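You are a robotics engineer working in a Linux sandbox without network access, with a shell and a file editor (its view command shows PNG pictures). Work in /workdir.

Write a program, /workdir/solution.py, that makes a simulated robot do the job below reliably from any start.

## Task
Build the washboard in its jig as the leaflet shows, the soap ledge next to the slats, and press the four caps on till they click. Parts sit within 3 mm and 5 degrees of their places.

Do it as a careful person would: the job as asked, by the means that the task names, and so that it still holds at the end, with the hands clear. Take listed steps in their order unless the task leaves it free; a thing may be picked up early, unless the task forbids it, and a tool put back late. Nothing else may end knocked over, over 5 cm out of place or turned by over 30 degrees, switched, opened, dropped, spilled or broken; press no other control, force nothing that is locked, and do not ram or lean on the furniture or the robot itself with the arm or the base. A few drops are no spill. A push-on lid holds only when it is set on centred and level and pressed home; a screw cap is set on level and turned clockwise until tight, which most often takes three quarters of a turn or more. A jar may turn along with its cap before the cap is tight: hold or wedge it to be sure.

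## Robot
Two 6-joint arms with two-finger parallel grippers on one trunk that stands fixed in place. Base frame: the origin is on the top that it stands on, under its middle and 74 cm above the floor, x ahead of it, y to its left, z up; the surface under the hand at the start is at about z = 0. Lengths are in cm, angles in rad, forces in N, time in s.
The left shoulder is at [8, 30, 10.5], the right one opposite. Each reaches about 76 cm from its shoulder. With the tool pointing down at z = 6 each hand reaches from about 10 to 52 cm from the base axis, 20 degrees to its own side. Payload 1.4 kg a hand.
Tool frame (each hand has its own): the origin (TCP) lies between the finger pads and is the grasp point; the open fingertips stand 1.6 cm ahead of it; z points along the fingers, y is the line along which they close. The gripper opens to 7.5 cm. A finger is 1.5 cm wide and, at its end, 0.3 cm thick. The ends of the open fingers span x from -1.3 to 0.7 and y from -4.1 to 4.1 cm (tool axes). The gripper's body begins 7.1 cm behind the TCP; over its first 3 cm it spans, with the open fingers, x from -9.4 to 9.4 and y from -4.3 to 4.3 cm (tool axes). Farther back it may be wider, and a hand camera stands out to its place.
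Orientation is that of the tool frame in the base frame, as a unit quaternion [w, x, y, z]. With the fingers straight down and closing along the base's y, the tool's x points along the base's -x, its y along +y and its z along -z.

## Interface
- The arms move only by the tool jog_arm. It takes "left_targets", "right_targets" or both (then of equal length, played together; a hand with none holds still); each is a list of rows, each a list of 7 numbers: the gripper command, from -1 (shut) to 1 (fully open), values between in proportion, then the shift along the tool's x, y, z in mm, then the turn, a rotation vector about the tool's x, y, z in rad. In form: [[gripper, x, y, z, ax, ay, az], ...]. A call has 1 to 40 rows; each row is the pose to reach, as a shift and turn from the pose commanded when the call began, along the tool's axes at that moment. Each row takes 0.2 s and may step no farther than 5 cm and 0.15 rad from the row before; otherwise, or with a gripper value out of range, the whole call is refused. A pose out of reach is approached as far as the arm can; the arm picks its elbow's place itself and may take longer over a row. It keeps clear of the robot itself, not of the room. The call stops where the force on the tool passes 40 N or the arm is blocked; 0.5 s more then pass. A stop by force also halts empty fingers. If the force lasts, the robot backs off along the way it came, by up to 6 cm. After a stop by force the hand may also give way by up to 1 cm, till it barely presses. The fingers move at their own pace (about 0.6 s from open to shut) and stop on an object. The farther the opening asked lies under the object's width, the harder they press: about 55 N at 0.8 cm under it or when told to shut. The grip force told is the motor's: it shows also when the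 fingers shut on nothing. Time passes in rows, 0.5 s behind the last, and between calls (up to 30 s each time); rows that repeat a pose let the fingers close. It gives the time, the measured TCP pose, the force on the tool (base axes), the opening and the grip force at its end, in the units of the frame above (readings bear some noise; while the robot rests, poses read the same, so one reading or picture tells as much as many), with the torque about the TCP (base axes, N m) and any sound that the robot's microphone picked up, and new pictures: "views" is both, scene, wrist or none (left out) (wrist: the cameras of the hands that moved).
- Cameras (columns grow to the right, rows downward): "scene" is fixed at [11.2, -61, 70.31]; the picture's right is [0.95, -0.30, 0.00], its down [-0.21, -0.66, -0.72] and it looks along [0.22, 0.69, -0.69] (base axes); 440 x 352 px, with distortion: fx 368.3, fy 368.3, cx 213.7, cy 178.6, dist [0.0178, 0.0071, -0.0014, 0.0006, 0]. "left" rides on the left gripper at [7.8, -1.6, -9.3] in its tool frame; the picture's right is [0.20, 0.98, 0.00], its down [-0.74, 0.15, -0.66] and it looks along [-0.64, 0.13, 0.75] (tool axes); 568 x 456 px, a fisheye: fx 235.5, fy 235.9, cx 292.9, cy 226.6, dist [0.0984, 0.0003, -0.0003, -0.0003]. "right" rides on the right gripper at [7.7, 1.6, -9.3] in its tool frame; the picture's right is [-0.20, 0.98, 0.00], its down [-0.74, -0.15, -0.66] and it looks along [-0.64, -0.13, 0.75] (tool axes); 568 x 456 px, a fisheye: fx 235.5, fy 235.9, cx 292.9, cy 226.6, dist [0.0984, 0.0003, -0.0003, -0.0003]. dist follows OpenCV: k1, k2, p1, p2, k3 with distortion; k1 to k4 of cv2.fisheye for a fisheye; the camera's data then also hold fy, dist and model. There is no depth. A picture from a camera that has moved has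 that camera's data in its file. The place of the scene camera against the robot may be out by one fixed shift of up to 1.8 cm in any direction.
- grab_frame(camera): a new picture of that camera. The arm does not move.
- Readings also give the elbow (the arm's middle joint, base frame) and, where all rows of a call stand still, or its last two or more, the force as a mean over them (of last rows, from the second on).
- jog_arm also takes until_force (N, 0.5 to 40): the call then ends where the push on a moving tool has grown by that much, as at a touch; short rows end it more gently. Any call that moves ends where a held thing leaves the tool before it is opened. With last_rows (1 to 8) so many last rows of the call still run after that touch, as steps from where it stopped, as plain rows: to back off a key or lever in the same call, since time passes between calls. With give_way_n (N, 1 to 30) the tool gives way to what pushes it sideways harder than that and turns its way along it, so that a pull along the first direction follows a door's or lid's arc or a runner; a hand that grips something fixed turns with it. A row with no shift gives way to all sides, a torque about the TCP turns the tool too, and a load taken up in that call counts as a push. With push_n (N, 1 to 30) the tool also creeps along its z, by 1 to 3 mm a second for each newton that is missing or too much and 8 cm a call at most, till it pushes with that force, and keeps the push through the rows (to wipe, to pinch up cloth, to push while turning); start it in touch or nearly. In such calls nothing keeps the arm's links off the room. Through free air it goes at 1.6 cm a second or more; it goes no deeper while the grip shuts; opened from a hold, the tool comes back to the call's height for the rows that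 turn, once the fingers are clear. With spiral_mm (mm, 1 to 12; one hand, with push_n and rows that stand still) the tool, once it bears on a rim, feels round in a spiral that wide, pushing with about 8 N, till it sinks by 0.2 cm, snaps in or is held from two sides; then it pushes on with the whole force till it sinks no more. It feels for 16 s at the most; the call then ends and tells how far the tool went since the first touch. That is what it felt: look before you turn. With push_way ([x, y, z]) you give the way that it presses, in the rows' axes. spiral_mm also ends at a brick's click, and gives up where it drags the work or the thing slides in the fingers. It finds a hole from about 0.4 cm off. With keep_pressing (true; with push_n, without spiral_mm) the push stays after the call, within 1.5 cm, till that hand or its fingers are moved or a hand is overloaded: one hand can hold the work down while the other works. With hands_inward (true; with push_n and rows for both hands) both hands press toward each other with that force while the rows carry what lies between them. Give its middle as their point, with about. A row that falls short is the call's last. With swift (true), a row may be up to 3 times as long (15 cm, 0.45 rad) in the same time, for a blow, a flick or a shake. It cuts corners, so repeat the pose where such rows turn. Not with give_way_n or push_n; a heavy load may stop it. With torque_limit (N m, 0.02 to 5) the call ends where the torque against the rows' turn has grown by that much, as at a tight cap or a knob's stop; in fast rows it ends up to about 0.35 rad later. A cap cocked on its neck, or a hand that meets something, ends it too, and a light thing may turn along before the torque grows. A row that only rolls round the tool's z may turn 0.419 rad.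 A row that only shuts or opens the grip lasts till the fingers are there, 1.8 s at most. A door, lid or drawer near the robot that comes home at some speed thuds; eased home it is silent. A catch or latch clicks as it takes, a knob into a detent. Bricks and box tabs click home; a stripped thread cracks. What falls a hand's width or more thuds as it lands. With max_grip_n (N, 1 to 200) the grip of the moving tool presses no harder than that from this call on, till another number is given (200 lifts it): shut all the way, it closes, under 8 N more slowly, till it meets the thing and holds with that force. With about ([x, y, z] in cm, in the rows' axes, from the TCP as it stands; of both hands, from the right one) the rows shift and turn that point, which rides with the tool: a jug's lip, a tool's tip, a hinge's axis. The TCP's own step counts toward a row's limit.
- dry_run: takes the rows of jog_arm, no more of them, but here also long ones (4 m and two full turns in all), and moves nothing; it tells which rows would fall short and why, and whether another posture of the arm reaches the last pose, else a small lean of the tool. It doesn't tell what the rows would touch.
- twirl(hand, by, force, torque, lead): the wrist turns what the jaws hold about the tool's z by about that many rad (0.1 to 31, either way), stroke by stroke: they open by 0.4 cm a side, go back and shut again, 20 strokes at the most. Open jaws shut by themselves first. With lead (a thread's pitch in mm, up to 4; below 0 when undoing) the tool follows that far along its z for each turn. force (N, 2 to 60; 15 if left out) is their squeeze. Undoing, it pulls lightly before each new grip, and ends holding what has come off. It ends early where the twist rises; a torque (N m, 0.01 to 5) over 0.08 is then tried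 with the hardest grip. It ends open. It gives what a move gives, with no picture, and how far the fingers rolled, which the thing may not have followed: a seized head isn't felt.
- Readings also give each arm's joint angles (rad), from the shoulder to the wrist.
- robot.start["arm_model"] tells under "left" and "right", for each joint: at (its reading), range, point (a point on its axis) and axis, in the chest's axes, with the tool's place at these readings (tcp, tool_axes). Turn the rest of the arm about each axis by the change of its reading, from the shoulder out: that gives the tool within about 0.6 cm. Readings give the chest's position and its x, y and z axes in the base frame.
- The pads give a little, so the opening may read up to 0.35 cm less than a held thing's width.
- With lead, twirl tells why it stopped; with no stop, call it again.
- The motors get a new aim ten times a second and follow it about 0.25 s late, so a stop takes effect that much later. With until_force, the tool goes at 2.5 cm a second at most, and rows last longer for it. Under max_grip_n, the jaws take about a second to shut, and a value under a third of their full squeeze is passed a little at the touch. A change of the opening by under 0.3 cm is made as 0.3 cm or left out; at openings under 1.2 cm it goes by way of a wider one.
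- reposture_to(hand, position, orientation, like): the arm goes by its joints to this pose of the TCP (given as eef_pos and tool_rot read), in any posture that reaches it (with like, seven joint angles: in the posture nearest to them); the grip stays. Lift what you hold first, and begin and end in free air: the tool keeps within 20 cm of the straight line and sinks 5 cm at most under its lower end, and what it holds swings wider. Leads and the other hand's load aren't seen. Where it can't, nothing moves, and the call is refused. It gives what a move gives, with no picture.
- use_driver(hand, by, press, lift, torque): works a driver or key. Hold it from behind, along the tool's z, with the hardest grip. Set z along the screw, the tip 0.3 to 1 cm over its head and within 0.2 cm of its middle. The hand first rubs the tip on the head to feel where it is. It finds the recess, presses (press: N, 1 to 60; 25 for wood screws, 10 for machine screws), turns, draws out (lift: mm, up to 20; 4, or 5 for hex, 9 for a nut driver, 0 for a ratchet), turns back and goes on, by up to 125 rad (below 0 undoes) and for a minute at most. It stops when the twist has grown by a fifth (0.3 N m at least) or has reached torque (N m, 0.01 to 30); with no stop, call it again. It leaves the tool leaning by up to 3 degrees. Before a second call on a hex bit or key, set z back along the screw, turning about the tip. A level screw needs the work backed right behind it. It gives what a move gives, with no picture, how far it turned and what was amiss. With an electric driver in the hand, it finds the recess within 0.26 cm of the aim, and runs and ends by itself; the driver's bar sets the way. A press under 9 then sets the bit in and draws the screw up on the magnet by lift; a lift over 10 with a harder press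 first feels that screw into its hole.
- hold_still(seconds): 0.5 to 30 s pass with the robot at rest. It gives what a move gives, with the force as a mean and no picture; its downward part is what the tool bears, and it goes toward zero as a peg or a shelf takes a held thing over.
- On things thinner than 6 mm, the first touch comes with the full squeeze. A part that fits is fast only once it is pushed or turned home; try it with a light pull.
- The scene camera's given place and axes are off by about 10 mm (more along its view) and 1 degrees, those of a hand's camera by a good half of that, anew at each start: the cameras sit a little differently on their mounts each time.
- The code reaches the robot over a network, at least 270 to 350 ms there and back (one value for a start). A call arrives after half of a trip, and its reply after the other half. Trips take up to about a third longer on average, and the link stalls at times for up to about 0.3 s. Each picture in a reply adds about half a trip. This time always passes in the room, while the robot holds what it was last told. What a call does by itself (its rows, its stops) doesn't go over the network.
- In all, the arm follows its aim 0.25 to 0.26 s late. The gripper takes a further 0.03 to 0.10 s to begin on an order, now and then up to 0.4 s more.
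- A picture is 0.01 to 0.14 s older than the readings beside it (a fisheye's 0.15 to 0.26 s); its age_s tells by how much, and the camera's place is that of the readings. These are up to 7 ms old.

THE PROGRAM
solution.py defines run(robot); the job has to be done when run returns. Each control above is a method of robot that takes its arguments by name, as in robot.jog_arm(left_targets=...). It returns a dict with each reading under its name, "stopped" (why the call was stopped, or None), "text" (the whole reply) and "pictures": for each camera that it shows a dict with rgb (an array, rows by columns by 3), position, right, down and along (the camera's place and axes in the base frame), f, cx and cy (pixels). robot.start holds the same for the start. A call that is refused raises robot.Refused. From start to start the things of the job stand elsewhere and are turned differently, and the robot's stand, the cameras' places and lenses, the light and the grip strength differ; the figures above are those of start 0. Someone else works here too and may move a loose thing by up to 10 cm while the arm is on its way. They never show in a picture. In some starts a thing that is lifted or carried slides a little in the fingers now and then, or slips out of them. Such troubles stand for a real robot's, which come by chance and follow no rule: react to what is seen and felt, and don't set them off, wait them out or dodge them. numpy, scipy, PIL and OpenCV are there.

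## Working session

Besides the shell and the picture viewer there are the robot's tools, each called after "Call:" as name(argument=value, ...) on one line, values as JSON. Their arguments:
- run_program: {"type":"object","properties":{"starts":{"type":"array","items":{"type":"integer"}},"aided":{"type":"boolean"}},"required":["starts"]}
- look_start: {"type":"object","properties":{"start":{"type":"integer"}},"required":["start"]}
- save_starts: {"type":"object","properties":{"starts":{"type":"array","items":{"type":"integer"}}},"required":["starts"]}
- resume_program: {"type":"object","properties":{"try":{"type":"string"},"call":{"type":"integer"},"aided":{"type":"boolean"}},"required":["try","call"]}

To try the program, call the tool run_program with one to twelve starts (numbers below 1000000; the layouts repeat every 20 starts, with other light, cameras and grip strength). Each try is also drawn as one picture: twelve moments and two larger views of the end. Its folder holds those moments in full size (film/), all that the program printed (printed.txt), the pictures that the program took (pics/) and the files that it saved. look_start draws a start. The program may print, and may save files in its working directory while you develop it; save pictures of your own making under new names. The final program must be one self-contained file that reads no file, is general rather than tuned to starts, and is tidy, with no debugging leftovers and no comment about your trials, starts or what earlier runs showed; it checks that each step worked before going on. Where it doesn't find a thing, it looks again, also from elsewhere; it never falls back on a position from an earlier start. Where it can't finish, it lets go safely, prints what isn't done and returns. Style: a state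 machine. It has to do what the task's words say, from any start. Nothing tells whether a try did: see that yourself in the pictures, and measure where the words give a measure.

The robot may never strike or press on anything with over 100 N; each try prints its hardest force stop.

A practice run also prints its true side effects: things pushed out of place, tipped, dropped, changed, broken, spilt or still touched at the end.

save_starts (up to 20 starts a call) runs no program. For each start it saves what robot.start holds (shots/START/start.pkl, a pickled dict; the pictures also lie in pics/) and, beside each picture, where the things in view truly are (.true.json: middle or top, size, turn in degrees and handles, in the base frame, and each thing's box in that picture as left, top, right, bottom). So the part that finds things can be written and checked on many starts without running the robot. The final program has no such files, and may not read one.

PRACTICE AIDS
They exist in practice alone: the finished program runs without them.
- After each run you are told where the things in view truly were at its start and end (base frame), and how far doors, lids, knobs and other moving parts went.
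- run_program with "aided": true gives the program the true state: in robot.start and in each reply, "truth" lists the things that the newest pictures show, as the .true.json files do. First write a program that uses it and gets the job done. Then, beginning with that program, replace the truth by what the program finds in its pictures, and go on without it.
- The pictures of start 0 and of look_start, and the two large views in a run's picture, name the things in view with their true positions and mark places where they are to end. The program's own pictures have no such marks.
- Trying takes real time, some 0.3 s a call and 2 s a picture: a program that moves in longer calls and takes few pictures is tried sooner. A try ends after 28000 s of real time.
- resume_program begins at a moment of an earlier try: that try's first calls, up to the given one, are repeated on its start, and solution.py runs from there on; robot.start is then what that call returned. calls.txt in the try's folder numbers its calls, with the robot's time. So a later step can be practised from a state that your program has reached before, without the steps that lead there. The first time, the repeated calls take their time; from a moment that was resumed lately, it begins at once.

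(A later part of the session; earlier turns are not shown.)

```bash
cd /workdir && sed -n 860,1280p solution.py
```

```text
        eye = arm.eye @ step(state[arm.eye_slot])
        camera = view.read @ step(view.basis @ (arm.errors + state[arm.error_slot])) @ eye
        items = [(shape, inv(eye) @ frame) for shape, frame in hand_items(view.width)]
        items += [(body.shape, inv(eye if body.holder else camera) @ body.pose @ step(state[body.slot]))
                  for body in self.known()]
        return camera, items

    def fit(self, view, belief, group, nudge=0):
        """Matches the group's edges, or with no group the fingers'. A large correction needs more support."""
        arm, owners = view.arm, [None] * 3 + self.known()
        wanted = [owners.index(body) for body in group] or [0, 1]
        fitted, reach, moved = (belief[0] + nudge, belief[1]), WIDE_REACH, 0
        while True:
            camera, items = self.layout(view, fitted[0])
            edges = visible_edges(arm.lens, items, inv(camera), wanted, 3 if reach < 8 else 5)
            if len(edges.item) < 8:
                fitted, met, edges.weight = belief, 0 * edges.weight, 0 * edges.weight
                break
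            rows = np.zeros((len(edges.item), len(self.cov)))
            rows[:, arm.eye_slot] = -twist_rows(edges, slice(None), np.eye(4))
            for number, body in zip(wanted, group):
                chosen = edges.item == number
                rows[np.ix_(chosen, body.slot)] = twist_rows(edges, chosen, items[number][1])
                if not body.holder:
                    carried = rows[np.ix_(chosen, arm.eye_slot)] @ adjoint(inv(arm.eye)) @ view.basis
                    rows[np.ix_(chosen, arm.error_slot)] = carried
            doubt = np.percentile(np.linalg.norm(rows @ belief[1], axis=1), 80)
            reach = reach if reach == FINE_REACH else int(np.clip(4 * doubt, FINE_REACH + 2, reach))
            offsets, quality = edge_candidates(view.image, edges, reach)
            *fitted, met = anneal(rows, edges.weight, offsets + (rows @ fitted[0])[:, None], quality,
                                  *belief, fitted[0], reach)
            if reach == FINE_REACH:
                moved = np.percentile(np.abs(rows @ (fitted[0] - belief[0])), 80)
                break
            reach = max(FINE_REACH, reach // 3)
        match = tally(edges.weight, met)
        return SimpleNamespace(belief=fitted, items=items, number=wanted[0], edges=edges, met=met, match=match,
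                               sound=match.support > (NEAR_MISS if moved > 8 else CHANCE),
                               matches=[tally(edges.weight * (edges.item == number), met) for number in wanted])

    def follow(self, view, belief, group, slot, jump, shifts=NO_SHIFT, toll=0):
        """Fits the group, and again as if the slot had jumped, after each of the shifts.

        Each cm that it comes to have moved lengthwise costs the toll in merit.
        """
        best = steady = self.fit(view, belief, group)
        axes = np.eye(len(self.cov))[:, slot]
        for shift in shifts:
            fit = self.fit(view, (belief[0] + axes[:, :3] @ shift, np.c_[belief[1], axes @ jump]), group)
            fit.match.merit -= toll * abs((fit.belief[0] - belief[0])[slot[0]])
            if clearly_better(fit.match, steady.match) and fit.match.merit > best.match.merit:
                best = fit
        for body, match in zip(group, best.matches):
            body.match = match
        return best, best is not steady

    def locate(self, view, belief, still):
        """Fits the bodies that lie still. A poor match is begun again along the ways the hand is least known."""
        slot, root = view.arm.error_slot, belief[1]
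        best = self.follow(view, belief, still, slot[-6:], np.diag(4 * WOBBLE))[0]
        if best.match.support < NEAR_MISS:
            ways = np.linalg.svd(np.repeat([1, 20], 3)[:, None] * view.basis @ root[slot])[2][:2]
            for nudge in 2 * np.r_[ways, -ways] @ root.T:
                fit = self.fit(view, belief, still, nudge)
                best = fit if fit.sound and clearly_better(fit.match, best.match) else best
        for body, match in zip(still, best.matches):
            body.match = match
        return best.belief if best.sound else belief

    def look(self, arm):
        """Takes a picture and brings the estimate up to date with it. Things that it belies are lost."""
        view = arm.picture()
        wobble, keep = arm.error_slot[-6:], arm.memory(view.read)
        arm.errors[-6:] *= keep
        arm.last_look = view.read
        self.fade(wobble, keep, WOBBLE * np.sqrt(1 - keep ** 2))
        for body in self.bodies:
            self.fade(body.slot, 1, DRIFT * (not body.holder))
        self.anchor()
        belief = self.prior()
        if view.width > FULL_OPENING - 0.2:
            belief = self.follow(view, belief, [], arm.eye_slot, np.diag(EYE_ERRORS), MOUNT_SHIFTS)[0].belief
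        still = [body for body in self.known() if body.jump is None]
        if still:
            belief = self.locate(view, belief, still)
        for body in self.known():
            if body.jump is not None:
                sliding = (SLIDES, SLIDE_TOLL) if body.holder and body.kind != 'cap' else ()
                fit, jumped = self.follow(view, belief, [body], body.slot, body.jump, *sliding)
                news = jumped or not body.holder or (body.kind != 'cap' and not body.checked)
                belief, body.checked = fit.belief if news and fit.sound else belief, bool(body.holder)
        self.commit(view, belief)
        for body in self.known():
            if body.seat is None and not body.holder and body.match.support < 0.25:
                if body.match.size > max(12, 0.5 * full_size(view, body)):
                    self.lose(body)
        return view


def full_size(view, body):
    """About how many edge samples the body's outline would give if nothing hid it."""
    distance = np.linalg.norm((view.camera - body.pose)[:3, 3])
    return 2 * (body.shape.high - body.shape.low)[:2].sum() * view.arm.lens.focal[0] / distance / 3


# ---------------------------------------------------------------- searching a picture

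CELL = 0.25
BENCH = np.array([[4., -64.], [62., 56.]])
BENCH_MIDDLE = np.array([33., 0.])
LOOKALIKES = [('wood', 'table'), ('blue',), ('teal', 'mint'), ('plate',), ('yellow',), ('white',)]
PAINT_GROUPS = np.array([[name in names for names in LOOKALIKES] for name in PAINTS])
HOME = {'stile board': ('jig', (0, 26)), 'stile': ('stile board', 0), 'strip': ('stile board', 0),
        'slat board': ('jig', (0, -26)), 'name board': ('slat board', (5, 3)), 'slat': ('slat board', (0, 3)),
        'cap': ('slat board', (0, -8))}
NEAR_SEARCHES = 7
LIKELY_SHIFTS = {'stile': [(-3, 0, 0), (3, 0, 0)], 'slat': [(-2, 0, 0), (2, 0, 0)], 'name board': [(0, 1.4, 0)]}
FIXTURE_SPREAD = np.array([1.5, 1.5, 0.01, 5e-4, 5e-4, 0.06])
PART_SPREAD = np.array([0.9, 0.5, 0.4, 0.05, 0.04, 0.04])
FALLEN_SPREAD = np.array([0.9, 0.5, 0.5, 0.2, 0.06, 0.04])
ROLLS = {'slat': (36, 90, 117), 'stile': (90,), 'strip': (90,)}
CAP_SPREAD = np.array([0.4, 0.4, 0.12, 0.01, 0.01, 0.15])
CANTS = np.outer((-1, 1), (0, 0.25, 0, 0.32, 0, 0)) + (0, 0, 0.37, 0, 0, 0)
CANT_SPREAD = np.array([0.05, 0.2, 0.05, 0.03, 0.002, 0.01])
SKIN = 0.1


def grain(tones):
    """Strength and direction of the edges in a map, as two channels of the doubled angle."""
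    down, right = np.gradient(cv2.GaussianBlur(tones, (0, 0), 0.6), axis=(0, 1))
    pair = np.dstack([(right ** 2 - down ** 2).sum(2), 2 * (right * down).sum(2)])
    return cv2.GaussianBlur(pair / (np.linalg.norm(pair, axis=2, keepdims=True) + 0.01), (0, 0), 1.0)


def paint_shares(tones):
    return paint_odds(tones) @ PAINT_GROUPS


def from_above(points, items):
    """Height and paint of the highest thing over each (x, y)."""
    middle = points.reshape(-1, 2).mean(0)
    eye = inv(pose(*middle, 2000))
    rays = np.c_[points.reshape(-1, 2) - middle, np.full(points.size // 2, -2000.)] / 2000
    depth, _, paint, _ = cast(rays, [(shape, eye @ frame) for shape, frame in items], eye)
    return (2000 - depth).reshape(points.shape[:-1]), paint.reshape(points.shape[:-1])


@functools.cache
def template(kind):
    """The weights of the paint and edge channels for the top view of a kind of part."""
    half = int(np.hypot(*SHAPES[kind].high[:2]) / CELL) + 5
    y, x = (np.indices((2 * half + 1,) * 2) - half) * CELL
    height, paint = from_above(np.dstack([x, y]), [(SHAPES[kind], pose(z=1))])
    inside = height > 0.1
    ring = (cv2.dilate(np.uint8(inside), np.ones((7, 7))) > 0) & ~inside
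    masks = PAINT_GROUPS[paint] & inside[..., None]
    areas = masks.sum((0, 1))
    paints = (masks / np.maximum(areas, 1) - ring[..., None] / ring.sum()) * np.sqrt(areas) / np.sqrt(areas).sum()
    edges = grain(np.dstack([0.4 * height, TONES[paint]]))
    return np.dstack([paints, 2 * edges / np.linalg.norm(edges, axis=2).sum()]).astype(np.float32)


def explained(world, view):
    """The known things' edge samples, how well each is met, and a picture fresh that is 0 where they run, else 1."""
    camera, items = world.layout(view)
    edges = visible_edges(view.arm.lens, items, inv(camera), range(len(items)), 1.5)
    offsets, quality = edge_candidates(view.image, edges, FINE_REACH)
    total = (quality * np.exp(-0.5 * offsets ** 2)).sum(1)
    edges.met, edges.fresh = total / (total + CLUTTER), np.ones(view.image.shape[:2], np.float32)
    for pixel in edges.pixel.round().astype(int):
        cv2.circle(edges.fresh, tuple(pixel.tolist()), 2, 0, -1)
    return edges


def top_view(world, view, height, corners):
    """Paint and edge channels of what the known things don't explain in the picture, laid onto a level plane."""
    y, x = np.mgrid[corners[0, 1]:corners[1, 1]:CELL, corners[0, 0]:corners[1, 0]:CELL]
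    local = apply(inv(view.camera), np.dstack([x, y, np.full(x.shape, height)]))
    pixels, distance = view.arm.lens.project(local), np.linalg.norm(local, axis=2)
    tones = tone(sample(cv2.GaussianBlur(view.image, (0, 0), 0.8), pixels))
    items = world.layout(view)[1][:3] + [(shape, inv(view.camera) @ frame) for shape, frame in world.lying()]
    _, who, paint, _ = cast((local / distance[..., None]).reshape(-1, 3), items, inv(view.camera))
    screens = [number for number, (shape, _) in enumerate(items) if number < 3 or shape is SURROUNDINGS]
    hidden = cv2.dilate(np.uint8(np.isin(who, screens)).reshape(x.shape), np.ones((3, 3))) > 0
    shown = view.arm.lens.shows(pixels) & ~hidden & (distance < 3 * (view.camera[2, 3] - height))
    channels = [paint_shares(tones) * ~PAINT_GROUPS[paint.reshape(x.shape)],
                grain(tones) * sample(explained(world, view).fresh, pixels)[..., None]]
    return (np.dstack(channels) * shown[..., None]).astype(np.float32)


def matches(channels, kind, yaws, count):
    """The best few (x, y, yaw) of the kind's template in the channels, in cm from their corner."""
    weights = template(kind)
    used = np.flatnonzero(np.abs(weights).sum((0, 1)) > 0)
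    size, half = len(weights), len(weights) // 2
    full = [cv2.getOptimalDFTSize(max(size, side + half)) for side in channels.shape[:2]]
    spectra = rfft2(channels[..., used], full, axes=(0, 1))
    scores = []
    for yaw in yaws:
        spin = cv2.getRotationMatrix2D((half, half), -yaw / DEG, 1)
        turned = np.dstack([cv2.warpAffine(weights[..., k], spin, (size, size)) for k in used])
        turned[..., -2:] = turned[..., -2:] @ pose(yaw=2 * yaw)[:2, :2].T
        score = irfft2((spectra * rfft2(turned[::-1, ::-1], full, axes=(0, 1))).sum(2), full)
        scores.append(score[half:half + channels.shape[0], half:half + channels.shape[1]])
    scores, found = np.array(scores), []
    for _ in range(count):
        turn, row, column = np.unravel_index(scores.argmax(), scores.shape)
        if scores[turn, row, column] < 0.15:
            break
        found.append((column * CELL, row * CELL, yaws[turn]))
        alike = np.abs(wrap(2 * (yaws - yaws[turn]))) < 24 * DEG
        scores[alike, max(0, row - 6):row + 7, max(0, column - 6):column + 7] = 0
    return found


def stances(body):
    """The turns that leave a part's top view much the same. A long part that was lost may have rolled over."""
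    if body.kind == 'cap':
        return [np.eye(4), DOWN, *pose(yaw=np.arange(12) * 30 * DEG) @ pose(pitch=np.pi / 2)]
    ways = [np.eye(4), HALF_TURN] if body.kind in ('stile', 'name board') else [np.eye(4)]
    rolls = () if body.last_seen is None else ROLLS.get(body.kind, ())
    return [way @ pose(roll=roll * DEG) for way in ways for roll in (0, *rolls, *np.negative(rolls))]


def resting(world, body, frame):
    """The pose in which the body would rest on the known things, at the frame's place and turn."""
    def floor_at(points):
        height, paint = from_above(points[:, :2], world.lying(body))
        return np.where(paint == PAINT['brass'], 0, height) + SKIN

    if body.kind in FIXTURES:
        return raised(frame, -frame[2, 3])
    if body.kind == 'cap':
        floor = np.median(floor_at(lathe(*frame[:2, 3], [(0.55, 0)], 5)))
        return raised(frame, floor - apply(frame, body.shape.points)[:, 2].min())
    level = pose(*frame[:2, 3], yaw=course(frame))
    turn = inv(raised(level, frame[2, 3])) @ frame
    points = apply(turn, body.shape.points[::3]) * (0.98, 0.6, 1)
    least = floor_at(apply(level, points)) - points[:, 2]
    height, slope = linprog([1, 0], -np.c_[np.ones(len(points)), points[:, 0]], -least, bounds=(None, None)).x
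    return level @ pose(z=height, pitch=-np.arctan(slope)) @ turn


def resting_in_sight(world, view, body, point, turn):
    """The pose in which the body would rest, so turned, with its middle on the line of sight to the point."""
    sight = point - view.camera[:3, 3]
    for _ in range(2):
        frame = resting(world, body, pose(*point) @ turn @ pose(*-body.shape.middle))
        point = point + sight * (apply(frame, body.shape.middle)[0, 2] - point[2]) / min(sight[2], -1)
    return frame


def paint_agreement(view, fit):
    """How well the picture's colours agree with the fitted part's, in the worst of its middle and its ends."""
    low, high = fit.edges.pixel.min(0), fit.edges.pixel.max(0)
    stride = np.sqrt(np.prod(high - low + 1)) / 60
    pixels = np.c_[tuple(grid(np.arange(low[0], high[0], stride), np.arange(low[1], high[1], stride)))]
    rays, (shape, frame) = view.arm.lens.rays(pixels), fit.items[fit.number]
    depth, who, paint, _ = cast(rays, fit.items, inv(view.camera))
    zones = np.digitize(apply(inv(frame), rays * depth[:, None])[:, 0], both(max(1, shape.high[0] - 2)))
    cells = ((zones == np.arange(3)[:, None]) & (who == fit.number)).astype(float)
    shares, groups = paint_shares(tone(sample(view.image, pixels[None])))[0], PAINT_GROUPS[paint]
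    slack = 0.1 * cells.sum(1, keepdims=True) + 1
    return ((cells @ (shares * groups) + slack) / (cells @ groups + slack)).min()


def borne_out(world, view, body, support):
    """Whether the picture shows the body where it is taken to lie, by so much of its edges and by its colours."""
    fit = world.fit(view, world.prior(), [body])
    return fit.match.support > support and paint_agreement(view, fit) > 0.45


def likeness(view, fit):
    """How much better the fitted cap, shaded and with its hole, explains its pixels than the ground about it does."""
    lens, frame = view.arm.lens, fit.items[fit.number][1]
    offsets = np.c_[tuple(grid(*[np.linspace(-2, 2, 45)] * 2))]
    pixels = lens.project(frame[:3, 3]) + offsets * lens.focal / np.linalg.norm(frame[:3, 3])
    _, who, paint, normal = cast(lens.rays(pixels), fit.items, inv(view.camera))
    tones, own = tone(sample(view.image, pixels[None]))[0], who == fit.number
    ground, tones = tones[np.hypot(*offsets.T) > 1.45][::3], tones[own]
    normal, white = normal[own], paint[own] == PAINT['white']
    basis = np.c_[normal, np.ones(len(normal)), np.abs(normal @ frame[:3, 2]) > 0.5]
    dimmer = basis @ np.linalg.lstsq(basis[white], tones[white].mean(1), rcond=None)[0] - tones.mean(1)
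    miss = np.where(white, dimmer, np.minimum(dimmer - 0.3, 0))
    as_cap = np.exp(-0.5 * (miss ** 2 + 3 * tones.var(1)) / 0.08 ** 2)
    as_ground = np.exp(-0.5 * ((tones[:, None] - ground) ** 2).sum(2) / 0.1 ** 2).mean(1)
    return np.log((as_cap + 0.02) / (as_ground + 0.02)).sum() / 20


def novelty(view, known, fit):
    """The tally of a fit's edges that no known thing explains, and of the known edges that it would hide."""
    own = fit.edges.weight * known.fresh[tuple(fit.edges.pixel.round().astype(int).T[::-1])]
    depth, who, _, _ = cast(view.arm.lens.rays(known.pixel), fit.items, inv(view.camera))
    hidden = (who == fit.number) & (depth < np.linalg.norm(known.point, axis=1) - 0.1)
    return tally(np.r_[own, known.weight[hidden] / 2], np.r_[fit.met, 1 - known.met[hidden]])


def trials(world, view, body, guesses):
    """Fits of the body from each sighting in each of its stances, as far as the picture bears them out."""
    fixture = body.kind in FIXTURES
    spread = PART_SPREAD if body.last_seen is None else FALLEN_SPREAD
    spread = FIXTURE_SPREAD if fixture else CAP_SPREAD if body.kind == 'cap' else spread
    before, cov, fits = (body.pose, body.jump), world.cov.copy(), []
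    body.pose = None
    known = explained(world, view)
    for (point, yaw), stance in itertools.product(guesses, stances(body)):
        guess = resting_in_sight(world, view, body, point, pose(yaw=yaw) @ stance)
        world.put(body, guess, spread)
        fit = world.fit(view, world.prior(), [body])
        fit.kind, fit.guess, fit.pose = body.kind, guess, guess @ step(fit.belief[0][body.slot])
        fit.news = novelty(view, known, fit)
        fit.shown = view.arm.sees(view.camera @ inv(view.arm.eye), apply(fit.pose, body.shape.outline)).mean()
        if fit.news.support > (0.45 if fixture else 0.5) and fit.news.size > 0.35 * full_size(view, body):
            fit.paints = 1 if fixture else paint_agreement(view, fit)
            if body.kind == 'cap':
                fit.paints = min(1, 1.5 * fit.paints)
                fit.news.merit = fit.match.merit = fit.match.merit + likeness(view, fit)
            fits += [fit] * int(fit.paints > (0.45 if body.kind == 'cap' else 0.2))
    (body.pose, body.jump), world.cov = before, cov
    return fits


def adopt(world, view, body, fit):
    body.pose, body.match = fit.guess, fit.match
    world.commit(view, fit.belief)
    if body is world.jig:
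        world.anchor()


def convincing(world, body, fit):
    """Whether enough of a fit is in view, and for a part, whether it matches well and lies clear of other things."""
    if body.kind in FIXTURES:
        return fit.shown > (0.4 if body is world.jig else 0.72)
    good = body.kind == 'cap' or (fit.news.support > 0.62 and fit.paints > 0.5)
    return good and fit.shown > 0.72 and clearance(world.lying(body), fit.pose, body.shape.outline, 0) > -0.4


def overlap(fit, other):
    """Whether two fitted things lie one over the other."""
    spine = np.linspace(-0.9, 0.9, 21)[:, None] * (SHAPES[fit.kind].high[0], 0, 0)
    local = apply(inv(other.pose) @ fit.pose, spine)
    return (np.abs(local[:, :2]) < SHAPES[other.kind].high[:2]).all(1).any()


def nearby(kind, frame):
    """The frame as a sighting, and the shifted ones at which this kind of part looks much the same."""
    points = apply(frame, SHAPES[kind].middle + ([(0, 0, 0)] + LIKELY_SHIFTS.get(kind, [])))
    return [(point, course(frame)) for point in points]


def refined(world, view, body, frame):
    """The best fit about the frame, which is followed for as long as it moves on; None if there is none."""
    def worth(fit):
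        return fit.news.merit * (1 if fit.kind == 'cap' else fit.paints)

    best = None
    for _ in range(3):
        best = max(filter(None, [best, *trials(world, view, body, nearby(body.kind, frame))]), key=worth, default=None)
        if not best or np.linalg.norm((best.pose - frame)[:3, 3]) < 0.5:
            break
        frame = best.pose
    return best


def reconsider(world, view, body):
    """Takes the body to be in another stance, or a little way off, if a close view clearly says so."""
    fits = [fit for fit in trials(world, view, body, nearby(body.kind, body.pose)) if fit.paints > 0.45]
    best = max(fits, key=lambda fit: fit.match.merit, default=None)
    same = [fit.match for fit in fits if fit.pose[:3, 2] @ body.pose[:3, 2] > 0.9]
    if best and all(clearly_better(best.match, match) for match in (same if body.kind == 'cap' else [body.match])):
        adopt(world, view, body, best)


def canted(world, view, stile):
    """Whether the picture shows a built-in stile riding on a wall of its pockets. If so, that pose is adopted."""
    mean, root = world.prior()
    axes = np.eye(len(mean))[:, stile.slot]
    steady = world.fit(view, (mean, root), [stile])
    best = max((world.fit(view, (mean + axes @ cant, np.c_[root, axes * CANT_SPREAD]), [stile]) for cant in CANTS),
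               key=lambda fit: fit.match.merit)
    askew = clearly_better(best.match, steady.match)
    if askew:
        world.commit(view, best.belief)
    return askew


def expected_place(world, body):
    """Where a missing body was last seen, else where it belongs; None while that can't be told."""
    if body.last_seen is not None or body is world.jig:
        return BENCH_MIDDLE if body.last_seen is None else body.last_seen
    kind, offset = HOME[body.kind]
    return next((home.pose[:2, 3] + offset for home in world.known() if home.kind == kind), None)


def sightings(world, view, body):
    """Pairs of a point and a yaw at which the picture may show the missing body's middle."""
    middle, fixture = expected_place(world, body), body.kind in FIXTURES
    if middle is None:
        return []
    area = BENCH if body.searches >= NEAR_SEARCHES else np.clip([middle - 24, middle + 24], *BENCH)
    height = 1.7 if body.kind in ('jig', 'cap') else 0.7 if fixture else 2.5
    yaws = np.arange(-45, 46, 3) if fixture else np.zeros(1) if body.kind == 'cap' else np.arange(-90, 90, 4)
    channels = top_view(world, view, height, area)
    count = 2 + sum(other.kind == body.kind for other in world.missing())
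    return [(np.r_[area[0] + (x, y), height], yaw) for x, y, yaw in matches(channels, body.kind, yaws * DEG, count)]


def search(world, view):
    """Looks for all missing things in the picture. Where two fit the same place, only the better one counts."""
    for kinds in (FIXTURES[:1], FIXTURES[1:], HANDLING):
        sought = {body.kind: body for body in world.missing()[::-1] if body.kind in kinds}
        rivals = [fit for body in sought.values() for fit in trials(world, view, body, sightings(world, view, body))]
        rivals.sort(key=lambda fit: -fit.news.evidence * fit.paints)
        for number, rival in enumerate(rivals):
            body = next((body for body in world.missing() if body.kind == rival.kind), None)
            if body and not any(overlap(rival, better) for better in rivals[:number]):
                best = refined(world, view, body, rival.pose)
                if best and convincing(world, body, best):
                    adopt(world, view, body, best)
```

```bash
cd /workdir && sed -n 1280,1640p solution.py
```

```text
# ---------------------------------------------------------------- planning

def handling(width, gap, y, tips, spots, best, turns, entry, drop, thickness, tabs):
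    """How a kind of part is handled.

    The fingers span the width and come down about y with the gap to spare. Their tips end at one of the heights,
    preferably the first, and at one of the spots along the part, preferably near best. The part fits its seat in
    so many turns, first meets it from the height entry, and is let go from the height drop. If it has tumbled, it
    is taken by its thickness, at one of the tabs along it.
    """
    return SimpleNamespace(**locals())


HANDLING = {
    'stile': handling(2.4, 1.4, 0, (0.25, 0.9), (-13, -10.6, -6.2, -3.2, -0.2, 2.8, 5.8, 12.8), -5, 1, 0.8, 0,
                      0.65, (8, 9.5)),
    'name board': handling(1.1, 1, -2, (1,), np.arange(-4.5, 4.6, 1.5), -1.5, 1, 0.8, 0, 0.7, (-7.7, 7.7)),
    'slat': handling(1.2, 0.9, 0, (1,), np.arange(-4.5, 4.6, 1.5), -1.5, 2, 0.8, 0, 0.7, (-7.7, 7.7)),
    'strip': handling(2.4, 1.4, 0, (0.25,), np.arange(-10, 12, 3), -4, 2, 1.7, 0.6, 0.85, (-8, -4, 0, 4, 8)),
    'cap': handling(1.8, 1.4, 0, (-0.4,), (0,), 0, 24, 0.8, 0, 1.8, (0,)),
}
PITCHES = np.array([-20, -10, 0, 8, 16, 24, 30]) * DEG
RELEASE_GAP, TIGHT_GAP = 0.7, 0.4
EASY_COST = 2.4
TRAVEL_MARGIN, TRAVEL_HEIGHT, WARY_HEIGHT = 1.8, 5.4, 8.5
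STRIDE = 5
STAND_FRONT = 12
HANDOVER, ROOMY_PLACE = np.array([27, 0]), np.array([32, 22])


def vantage(world, arm, points):
    """The reachable pose of the tool that shows the points best."""
    middle = points.mean(0)
    inward = (arm.chain.points[0] - middle) * (1, 1, 0)
    inward /= np.linalg.norm(inward)
    yaw, pitch, lean, back, height = grid(np.arange(-180, 180, 22.5) * DEG, np.array([-25, -10, 5]) * DEG,
                                          np.array([0, 12, 24]) * DEG, np.arange(-4, 25, 4), np.arange(12, 33, 4))
    leaning = step(lean[:, None] * np.r_[0, 0, 0, np.cross(inward, (0, 0, 1))])
    tools = leaning @ pose(yaw=yaw) @ pose(pitch=-pitch) @ DOWN
    cameras = middle + back[:, None] * inward + height[:, None] * (0, 0, 1)
    tools[:, :3, 3] = cameras - tools[:, :3, :3] @ arm.eye[:3, 3]
    hand = apply(tools, hand_points(FULL_OPENING)[::6])
    fit = (hand[..., 2].min(1) > WARY_HEIGHT + 0.5) & (hand[..., 0].max(1) < 48) & (hand[..., 0].min(1) > 12)
    tools, cameras = tools[fit], cameras[fit]
    sight = cameras[:, None] - points
    distance = np.linalg.norm(sight, axis=2)
    worth = arm.sees(tools, points).mean(1) ** 4 * (sight[..., 2] / distance ** 1.5).mean(1)
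    angles, slack = arm.chain.solve(tools)
    worth *= (slack > 0.12) / (1 + 0.05 * np.abs(angles - arm.chain.solve(arm.read)[0]).sum(1))
    for best in np.argsort(-worth)[:np.count_nonzero(worth)]:
        if clearance(world.lying(), tools[best], hand_points(FULL_OPENING), 2.1) > 2:
            return tools[best]
    raise Trouble('no view of the place')


def parking(world, arm):
    """Where an arm waits: far out to its own side, but clear of the wall."""
    left = 32 if world.jig.pose is None else min(37, world.jig.pose[1, 3] + WALL_Y - 10)
    return pose(26, left if arm.name == 'left' else -37, 14) @ DOWN


def patch(x, y, half_length, half_width):
    """Points spread over a rectangle on the table."""
    return np.c_[tuple(grid(x + half_length * np.linspace(-1, 1, 7), y + half_width * np.linspace(-1, 1, 7), [1.]))]


def route(world, arm, target):
    """Stops that take the tool to the target over all that is in the way: as low as will do, or as high as can be.

    The margin allows for a load that slides down in the fingers.
    """
    start, points, ways = arm.tool, hand_points(arm.opening), []
    if arm.load:
        points = np.vstack([points, apply(arm.load.pose, arm.load.shape.outline)])
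    far = np.abs(apply(start, points) - apply(target, points))[:, :2].max() > 3
    lowest = 0 if not far else WARY_HEIGHT if world.missing() and not arm.load else TRAVEL_HEIGHT
    for level in np.arange(min(start[2, 3], target[2, 3]), 24, 0.5):
        stops = [raised(end, max(0, level - end[2, 3])) for end in (start, target)]
        if ways and arm.shortfall(stops) > 3:
            break
        rows = arm.line(*stops, pace=0.5)
        room = clearance(world.lying(), rows, points, 2).min()
        stops = [stop for stop, end in zip(stops, (start, target)) if stop[2, 3] > end[2, 3] + 0.05] + [target]
        if room > TRAVEL_MARGIN and apply(rows, points)[..., 2].min() > lowest:
            return stops
        ways.append((room, level, stops))
    room, _, stops = max(ways)
    if room < 0.4:
        raise Trouble('there is no free way')
    return stops


def first_leg(arm, stops):
    """The stops, cut short where a long load has gone a stride sideways."""
    points = apply(arm.load.pose, arm.load.shape.outline)
    for number, (start, end) in enumerate(zip([arm.tool] + stops, stops)):
        rows = arm.line(start, end, pace=0.15)
        gone = np.linalg.norm((apply(rows, points) - apply(start, points))[..., :2], axis=2).max(1)
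        if arm.load.kind != 'cap' and gone[-1] > STRIDE + 1:
            return stops[:number] + [rows[np.argmax(gone > STRIDE - 0.5)]]
    return stops


def symmetries(kind):
    turns = HANDLING[kind].turns
    return pose(yaw=np.arange(turns) * 2 * np.pi / turns)


@functools.cache
def grips(kind):
    """The poses that the tool may take on a part, in the part's axes, and what each costs."""
    how = HANDLING[kind]
    spot, tip, flip, pitch = grid(how.spots, how.tips, (0, np.pi)[:2 if how.turns == 1 else 1], PITCHES)
    tips = pose(spot, how.y, tip + 0.6 * np.abs(np.sin(pitch)), yaw=flip)
    cost = 0.12 * np.abs(spot * np.cos(flip) - how.best) + (np.abs(pitch - 4 * DEG) / (25 * DEG)) ** 2
    cost += (tip - how.tips[0]) * np.where(np.abs(spot) > 9, 2, 10)
    return tips @ pose(pitch=-pitch) @ DOWN @ pose(x=-0.1, z=-FINGER_TIP), cost


def room_for(world, tools, body, gap):
    """How far the hand stays from other things at each pose, with the fingers open by the gap about the body."""
    return clearance(world.lying(body), tools, hand_points(body.width + gap), 0.5)


def roomiest_opening(world, tool, body):
    """The opening that leaves the fingers most room between the body and its neighbours."""
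    gaps = np.linspace(HANDLING[body.kind].gap, TIGHT_GAP, 6)
    room = [min(gap / 2, 0.3, room_for(world, raised(tool, 0.1), body, gap)) + 0.1 * gap for gap in gaps]
    return body.width + gaps[np.argmax(room)]


def stance_cost(world, arm, tools, body, gap):
    """What it costs to have the tool at each pose, about the body; infinite if out of reach or in collision.

    Poses in which the arm has had trouble cost more.
    """
    shape, tools = tools.shape[:-2], tools.reshape(-1, 4, 4)
    slack = np.minimum(arm.slack(tools), arm.slack(raised(tools, 2.5)) + 0.04)
    cost, fit = np.full(len(tools), np.inf), np.flatnonzero(slack > 0.1)
    tight, wide = (room_for(world, tools[fit], body, size) for size in (TIGHT_GAP, gap))
    crowding = 10 * np.maximum(0.3 - tight, 0) + 3 * np.maximum(np.minimum(tight, 0.3) - wide, 0)
    cost[fit] = np.where(tight > 0, 0.12 / (slack[fit] - 0.05) + crowding, np.inf)
    for mishap in arm.mishaps:
        cost += np.exp(-np.square(diff(mishap, tools) * np.repeat([0.3, 5], 3)).sum(1))
    return cost.reshape(shape)


def cheapest(world, body, starts, goals, options, costs, purpose):
    """The cheapest plan for one hand to grip at one of the starts and let go at one of the goals, or None.

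    The plan holds the grip in the body's axes, and the poses in which the body is taken and let go.
    """
    if not len(goals):
        return None
    picks, places, plans = starts[:, None] @ options, goals[:, None] @ options, []
    for arm in [body.holder] if body.holder else world.arms:
        picking = 0 * costs[None] if body.holder else stance_cost(world, arm, picks, body, HANDLING[body.kind].gap)
        placing = stance_cost(world, arm, places, body, RELEASE_GAP)
        total = costs + picking[:, None] + placing + 0.3 * np.abs(wrap(heading(picks)[:, None] - heading(places)))
        total += 0.01 * np.linalg.norm((goals - body.place)[:, None, :2, 3], axis=2) * (purpose != 'seat')
        start, goal, option = np.unravel_index(total.argmin(), total.shape)
        shift = places[goal, option] @ inv(picks[start, option])
        plans.append(SimpleNamespace(arm=arm, body=body, purpose=purpose, cost=total.min(), origin=body.place,
                                     end=shift @ body.place, grip=inv(body.place) @ picks[start, option]))
    best = min(plans, key=lambda plan: plan.cost)
    return best if np.isfinite(best.cost) else None


def plan_transfer(world, body, start, goal, purpose):
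    turns = symmetries(body.kind)
    return cheapest(world, body, start @ turns, goal @ turns, *grips(body.kind), purpose)


def free_spots(world, body, near, yaw, count):
    """Poses in which the body would lie level and free on a fixture or the table, nearest to the place first."""
    (length, width, _), turns = body.shape.high, [0] if body.kind == 'cap' else np.arange(-90, 90, 15) * DEG
    x, y, turn = grid(np.arange(16., 47), np.arange(-42., 43), turns)
    order = np.argsort(np.hypot(x - near[0], y - near[1]) + 20 * np.abs(turn))
    spots = pose(x, y, yaw=yaw + turn)[order]
    along = np.linspace(-length - 1.2, length + 1.2, int(2 * length / 0.6) + 5)
    across = np.linspace(-width - 1.2, width + 1.2, 7)
    underside = np.where(np.abs(along) < KEEL + 0.5, body.shape.low[2], 0)[:, None]
    table = np.dstack(np.mgrid[-4:68:CELL, -60:60:CELL])
    relief = np.where(table[..., 0] < STAND_FRONT, WARY_HEIGHT, from_above(table, world.lying(body))[0])
    cells = (apply(spots, np.c_[tuple(grid(along, across, [0]))])[..., :2] - (-4, -60)) / CELL
    cells = tuple(cells.round().astype(int).reshape(len(spots), len(along), len(across), 2).transpose(3, 0, 1, 2))
    level = (cv2.dilate(relief, np.ones((3, 3)))[cells] - underside).max((1, 2))
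    borne = (relief[cells] - underside > level[:, None, None] - 0.05)[..., np.abs(across) < width + 0.3].all(2)
    ends = [borne[:, (side * along > 0.3 * length) & (side * along < length - 0.2)].any(1) for side in (-1, 1)]
    spots[:, 2, 3] = level + SKIN * (level + body.shape.low[2] > 0.3)
    free = np.flatnonzero(ends[0] & ends[1] & (level + body.shape.low[2] < PLATE_TOP))
    first = np.unique(np.c_[x // 3, y // 3, turn][order][free], axis=0, return_index=True)[1]
    return spots[free[np.sort(first)[:count]]]


def plan_relay(world, body, goal, dearest):
    """A plan to set the body down where it can be gripped afresh and taken to the goal for less than dearest.

    Setting it down needs no precision, so that move counts half.
    """
    halfway = heading(body.pose) + wrap(heading(goal) - heading(body.pose)) / 2
    best, least = None, np.inf
    for spot in free_spots(world, body, HANDOVER, halfway, 10):
        for way_round in [spot, spot @ HALF_TURN][:2 if HANDLING[body.kind].turns == 1 else 1]:
            onward = plan_transfer(world, body, way_round, goal, 'seat')
            plan = onward and onward.cost < dearest and plan_transfer(world, body, body.pose, way_round, 'relay')
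            if plan and plan.cost / 2 + onward.cost < dearest and plan.cost + onward.cost < least:
                best, least = plan, plan.cost + onward.cost
    return best


def plan_tipping(world, cap):
    """A plan to take a tumbled cap to where the hand has room, turning it so far towards upright that it falls on.

    If the hand can't lean enough where the cap lies, the cap is taken there as it is.
    """
    axis, yaws = cap.pose[:3, 2], np.arange(24) * 15 * DEG
    ways, needed = (yaws, 80 * DEG) if axis[2] < -0.7 else (np.arctan2(axis[1:2], axis[:1]), 60 * DEG)
    spots = free_spots(world, cap, ROOMY_PLACE * (1, np.sign(cap.pose[1, 3])), 0, 6)
    starts = pose(*cap.pose[:3, 3], yaw=ways)
    for turn in (needed, 0):
        flip, lean = grid((0, np.pi), turn / 2 + np.arange(-30, 31, 5) * DEG)
        options = pose(pitch=lean) @ pose(yaw=flip) @ DOWN @ pose(x=-0.1, z=0.3 - FINGER_TIP)
        goals = raised(spots[:, None] @ pose(yaw=yaws[::2]) @ pose(pitch=-turn), 0.55).reshape(-1, 4, 4)
        plan = cheapest(world, cap, starts, goals, options, 3 * (lean - turn / 2) ** 2, 'tip')
        if plan:
            return plan
    return None


def plan_rolling(world, body):
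    """A plan to take a tumbled long part by its upper edge, and roll it till it falls towards upright."""
    how, shape, side = HANDLING[body.kind], body.shape, np.sign(body.pose[2, 1])
    turn = pose(roll=side * 46 * DEG)
    lift = shape.low[2] - apply(turn, shape.points)[:, 2].min() + 0.2
    goals = raised(free_spots(world, body, body.pose[:2, 3], course(body.pose), 40) @ turn, lift)
    tab, flip, pitch = grid(how.tabs, (0, np.pi), PITCHES)
    tips = pose(tab, side * (shape.high[1] - 1.1), how.thickness / 2, roll=-side * np.pi / 2) @ pose(yaw=flip)
    options = tips @ pose(pitch=-pitch) @ DOWN @ pose(x=0.2, z=-FINGER_TIP)
    return cheapest(world, body, body.pose[None], goals, options, (pitch / (25 * DEG)) ** 2, 'tip')


def place_to_set_down(world, body, origin):
    """A free place for the held body nearby, or else the one from which it was taken."""
    spots = free_spots(world, body, body.place[:2, 3], course(body.place), 40 * (world.jig.pose is not None))
    goals = (spots[:, None] @ pose(yaw=np.arange(24 if body.kind == 'cap' else 1) * 15 * DEG)).reshape(-1, 4, 4)
    plan = cheapest(world, body, body.place[None], goals, inv(body.pose)[None], np.zeros(1), 'relay')
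    return plan.end if plan else origin


def plan_step(world, bodies, goal):
    """The next move towards having one of the bodies at the goal, or None.

    A stile that has to be turned round goes first, while the jig is still free to lay it down on.
    """
    upright = [body for body in bodies if not body.tumbled]
    direct = [plan_transfer(world, body, body.pose, goal, 'seat') for body in upright]
    best = min(filter(None, direct), key=lambda plan: plan.cost, default=None)
    if world.laden(bodies[0]):
        return best
    cost = best.cost if best else np.inf
    detours = [(body, np.inf) for body, plan in zip(upright, direct) if not plan and body.kind == 'stile']
    if cost > EASY_COST:
        detours += [(body, cost - 0.4) for body in sorted(upright, key=lambda body: body.pose[0, 3])[:2]]
    plans = (plan_relay(world, body, goal, dearest) for body, dearest in detours)
    tips = ((plan_tipping if body.kind == 'cap' else plan_rolling)(world, body) for body in bodies if body.tumbled)
    return next(filter(None, itertools.chain(plans, [best], tips)), None)


# ---------------------------------------------------------------- the leaflet

def leaflet_steps():
    """The parts in the leaflet's order, each with its pose in the jig and the points where it is borne."""
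    sides = (('right', -STILE_Y), ('left', STILE_Y))
    rows = [(f'the {side} stile', 'stile', pose(0, y, PLATE_TOP), []) for side, y in sides]
    across = [('the name board', 'name board', NAME_X)] + [(f'slat {n}', 'slat', x) for n, x in enumerate(SLAT_X, 1)]
    rows += [(name, kind, pose(x, 0, NOTCH_FLOOR, yaw=-np.pi / 2), [(x, y) for _, y in sides])
             for name, kind, x in across]
    rows += [(f'the {side} strip', 'strip', pose(np.mean(STUD_X), y, STILE_TOP), [(x, y) for x in STUD_X])
             for side, y in sides]
    rows += [(f'the {end} {side} cap', 'cap', pose(x, y, STRIP_TOP + CAP_HALF), [(x, y)])
             for side, y in sides[::-1] for end, x in zip(('far', 'near'), STUD_X[::-1])]
    return [SimpleNamespace(name=name, kind=kind, local=local, contacts=contacts, body=None, tries=0, misses=0)
            for name, kind, local, contacts in rows]


def facing(kind, goal, frame):
    """The goal, turned to that one of the part's equal ways round which is nearest to the frame."""
    turn, period = heading(inv(goal) @ frame), 2 * np.pi / HANDLING[kind].turns
    return goal @ pose(yaw=turn if kind == 'cap' else period * np.round(turn / period))


def misfit(kind, frame, goal):
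    """How far the corners of a part's underside lie from where the goal wants them, in the goal's axes."""
    shape = SHAPES[kind]
    corners = box(both(shape.high[0]), both(shape.high[1]), [shape.low[2]])
    return apply(inv(facing(kind, goal, frame)) @ frame, corners) - corners


def rosette(count, radius):
    """Level offsets that swing through their middle again and again, each time in another direction."""
    phase = np.arange(count) * np.pi / 4
    return radius * np.sin(phase)[:, None] * np.c_[np.cos(0.3 * phase), np.sin(0.3 * phase), 0 * phase]


# ---------------------------------------------------------------- the state machine

SWEEP = [(x, y, 11, 10) for y in (0, -16, 16, -32, 32, -48, 44) for x in (40, 22)]
AROUND = [((0, 0), (18, 9)), ((-8, 0), (14, 11)), ((8, 0), (14, 11)), ((0, -8), (16, 9)), ((0, 8), (16, 9)),
          ((0, -16), (14, 9)), ((0, 16), (14, 9))]
GRIP_SPREAD = np.array([0.07, 0.03, 0.07, 0.008, 0.015, 0.006])
RELEASE_SPREAD = np.array([0.12, 0.12, 0.2, 0.03, 0.015, 0.01])
NUDGE = np.array([0.5, 0.5, 0.2, 0.02, 0.02, 0.05])
SLIDE = np.array([0.5, 0.02, 0.4, 0.005, 0.1, 0.005])
SEARCH_RADII = (0.2, 0.35, 0.5)
SEAT_TOLERANCE = 0.42
FULL_PRESS = 26
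MISSES_PER_GRIP, MOST_TRIES, MOST_STRIDES = 6, 12, 30


class Builder:
    """Each state is a method that returns the next one, or raises Trouble."""

    def __init__(self, robot):
        self.robot, self.world, self.steps = robot, World(robot), leaflet_steps()
        self.step, self.plan, self.arm, self.level = self.steps[0], None, self.world.arms[0], PLATE_TOP
        self.tour = [(arm, body) for arm, board in zip(self.world.arms, self.world.bodies[1:3])
                     for body in (self.world.jig, board)]

    def advance(self, state):
        try:
            return state()
        except (Trouble, self.robot.Refused, ValueError) as trouble:
            print(f'{self.step.name}, {state.__name__}: {trouble}')
            self.step.tries += 1
            self.arm.mishaps.append(self.arm.tool)
            if state == self.give_up:
                return None
            return self.recover if self.step.tries < MOST_TRIES + 3 else self.give_up

    def undone(self):
        return [step for step in self.steps if not step.body]

    def use(self, arm):
        """Gets the other arm out of the way."""
        for self.arm in self.world.arms:
            place = parking(self.world, self.arm)
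            if self.arm is not arm and np.linalg.norm((self.arm.tool - place)[:3, 3]) > 3:
                self.arm.opening = FULL_OPENING
                self.arm.move(*route(self.world, self.arm, place))
        self.arm = arm or self.arm

    def look(self):
        """Looks with the working arm. If the jig is gone, it is searched for at once."""
        view = self.world.look(self.arm)
        if self.world.jig.pose is None:
            search(self.world, view)
        return view

    def scan(self, arm, x, y, half_length, half_width):
```

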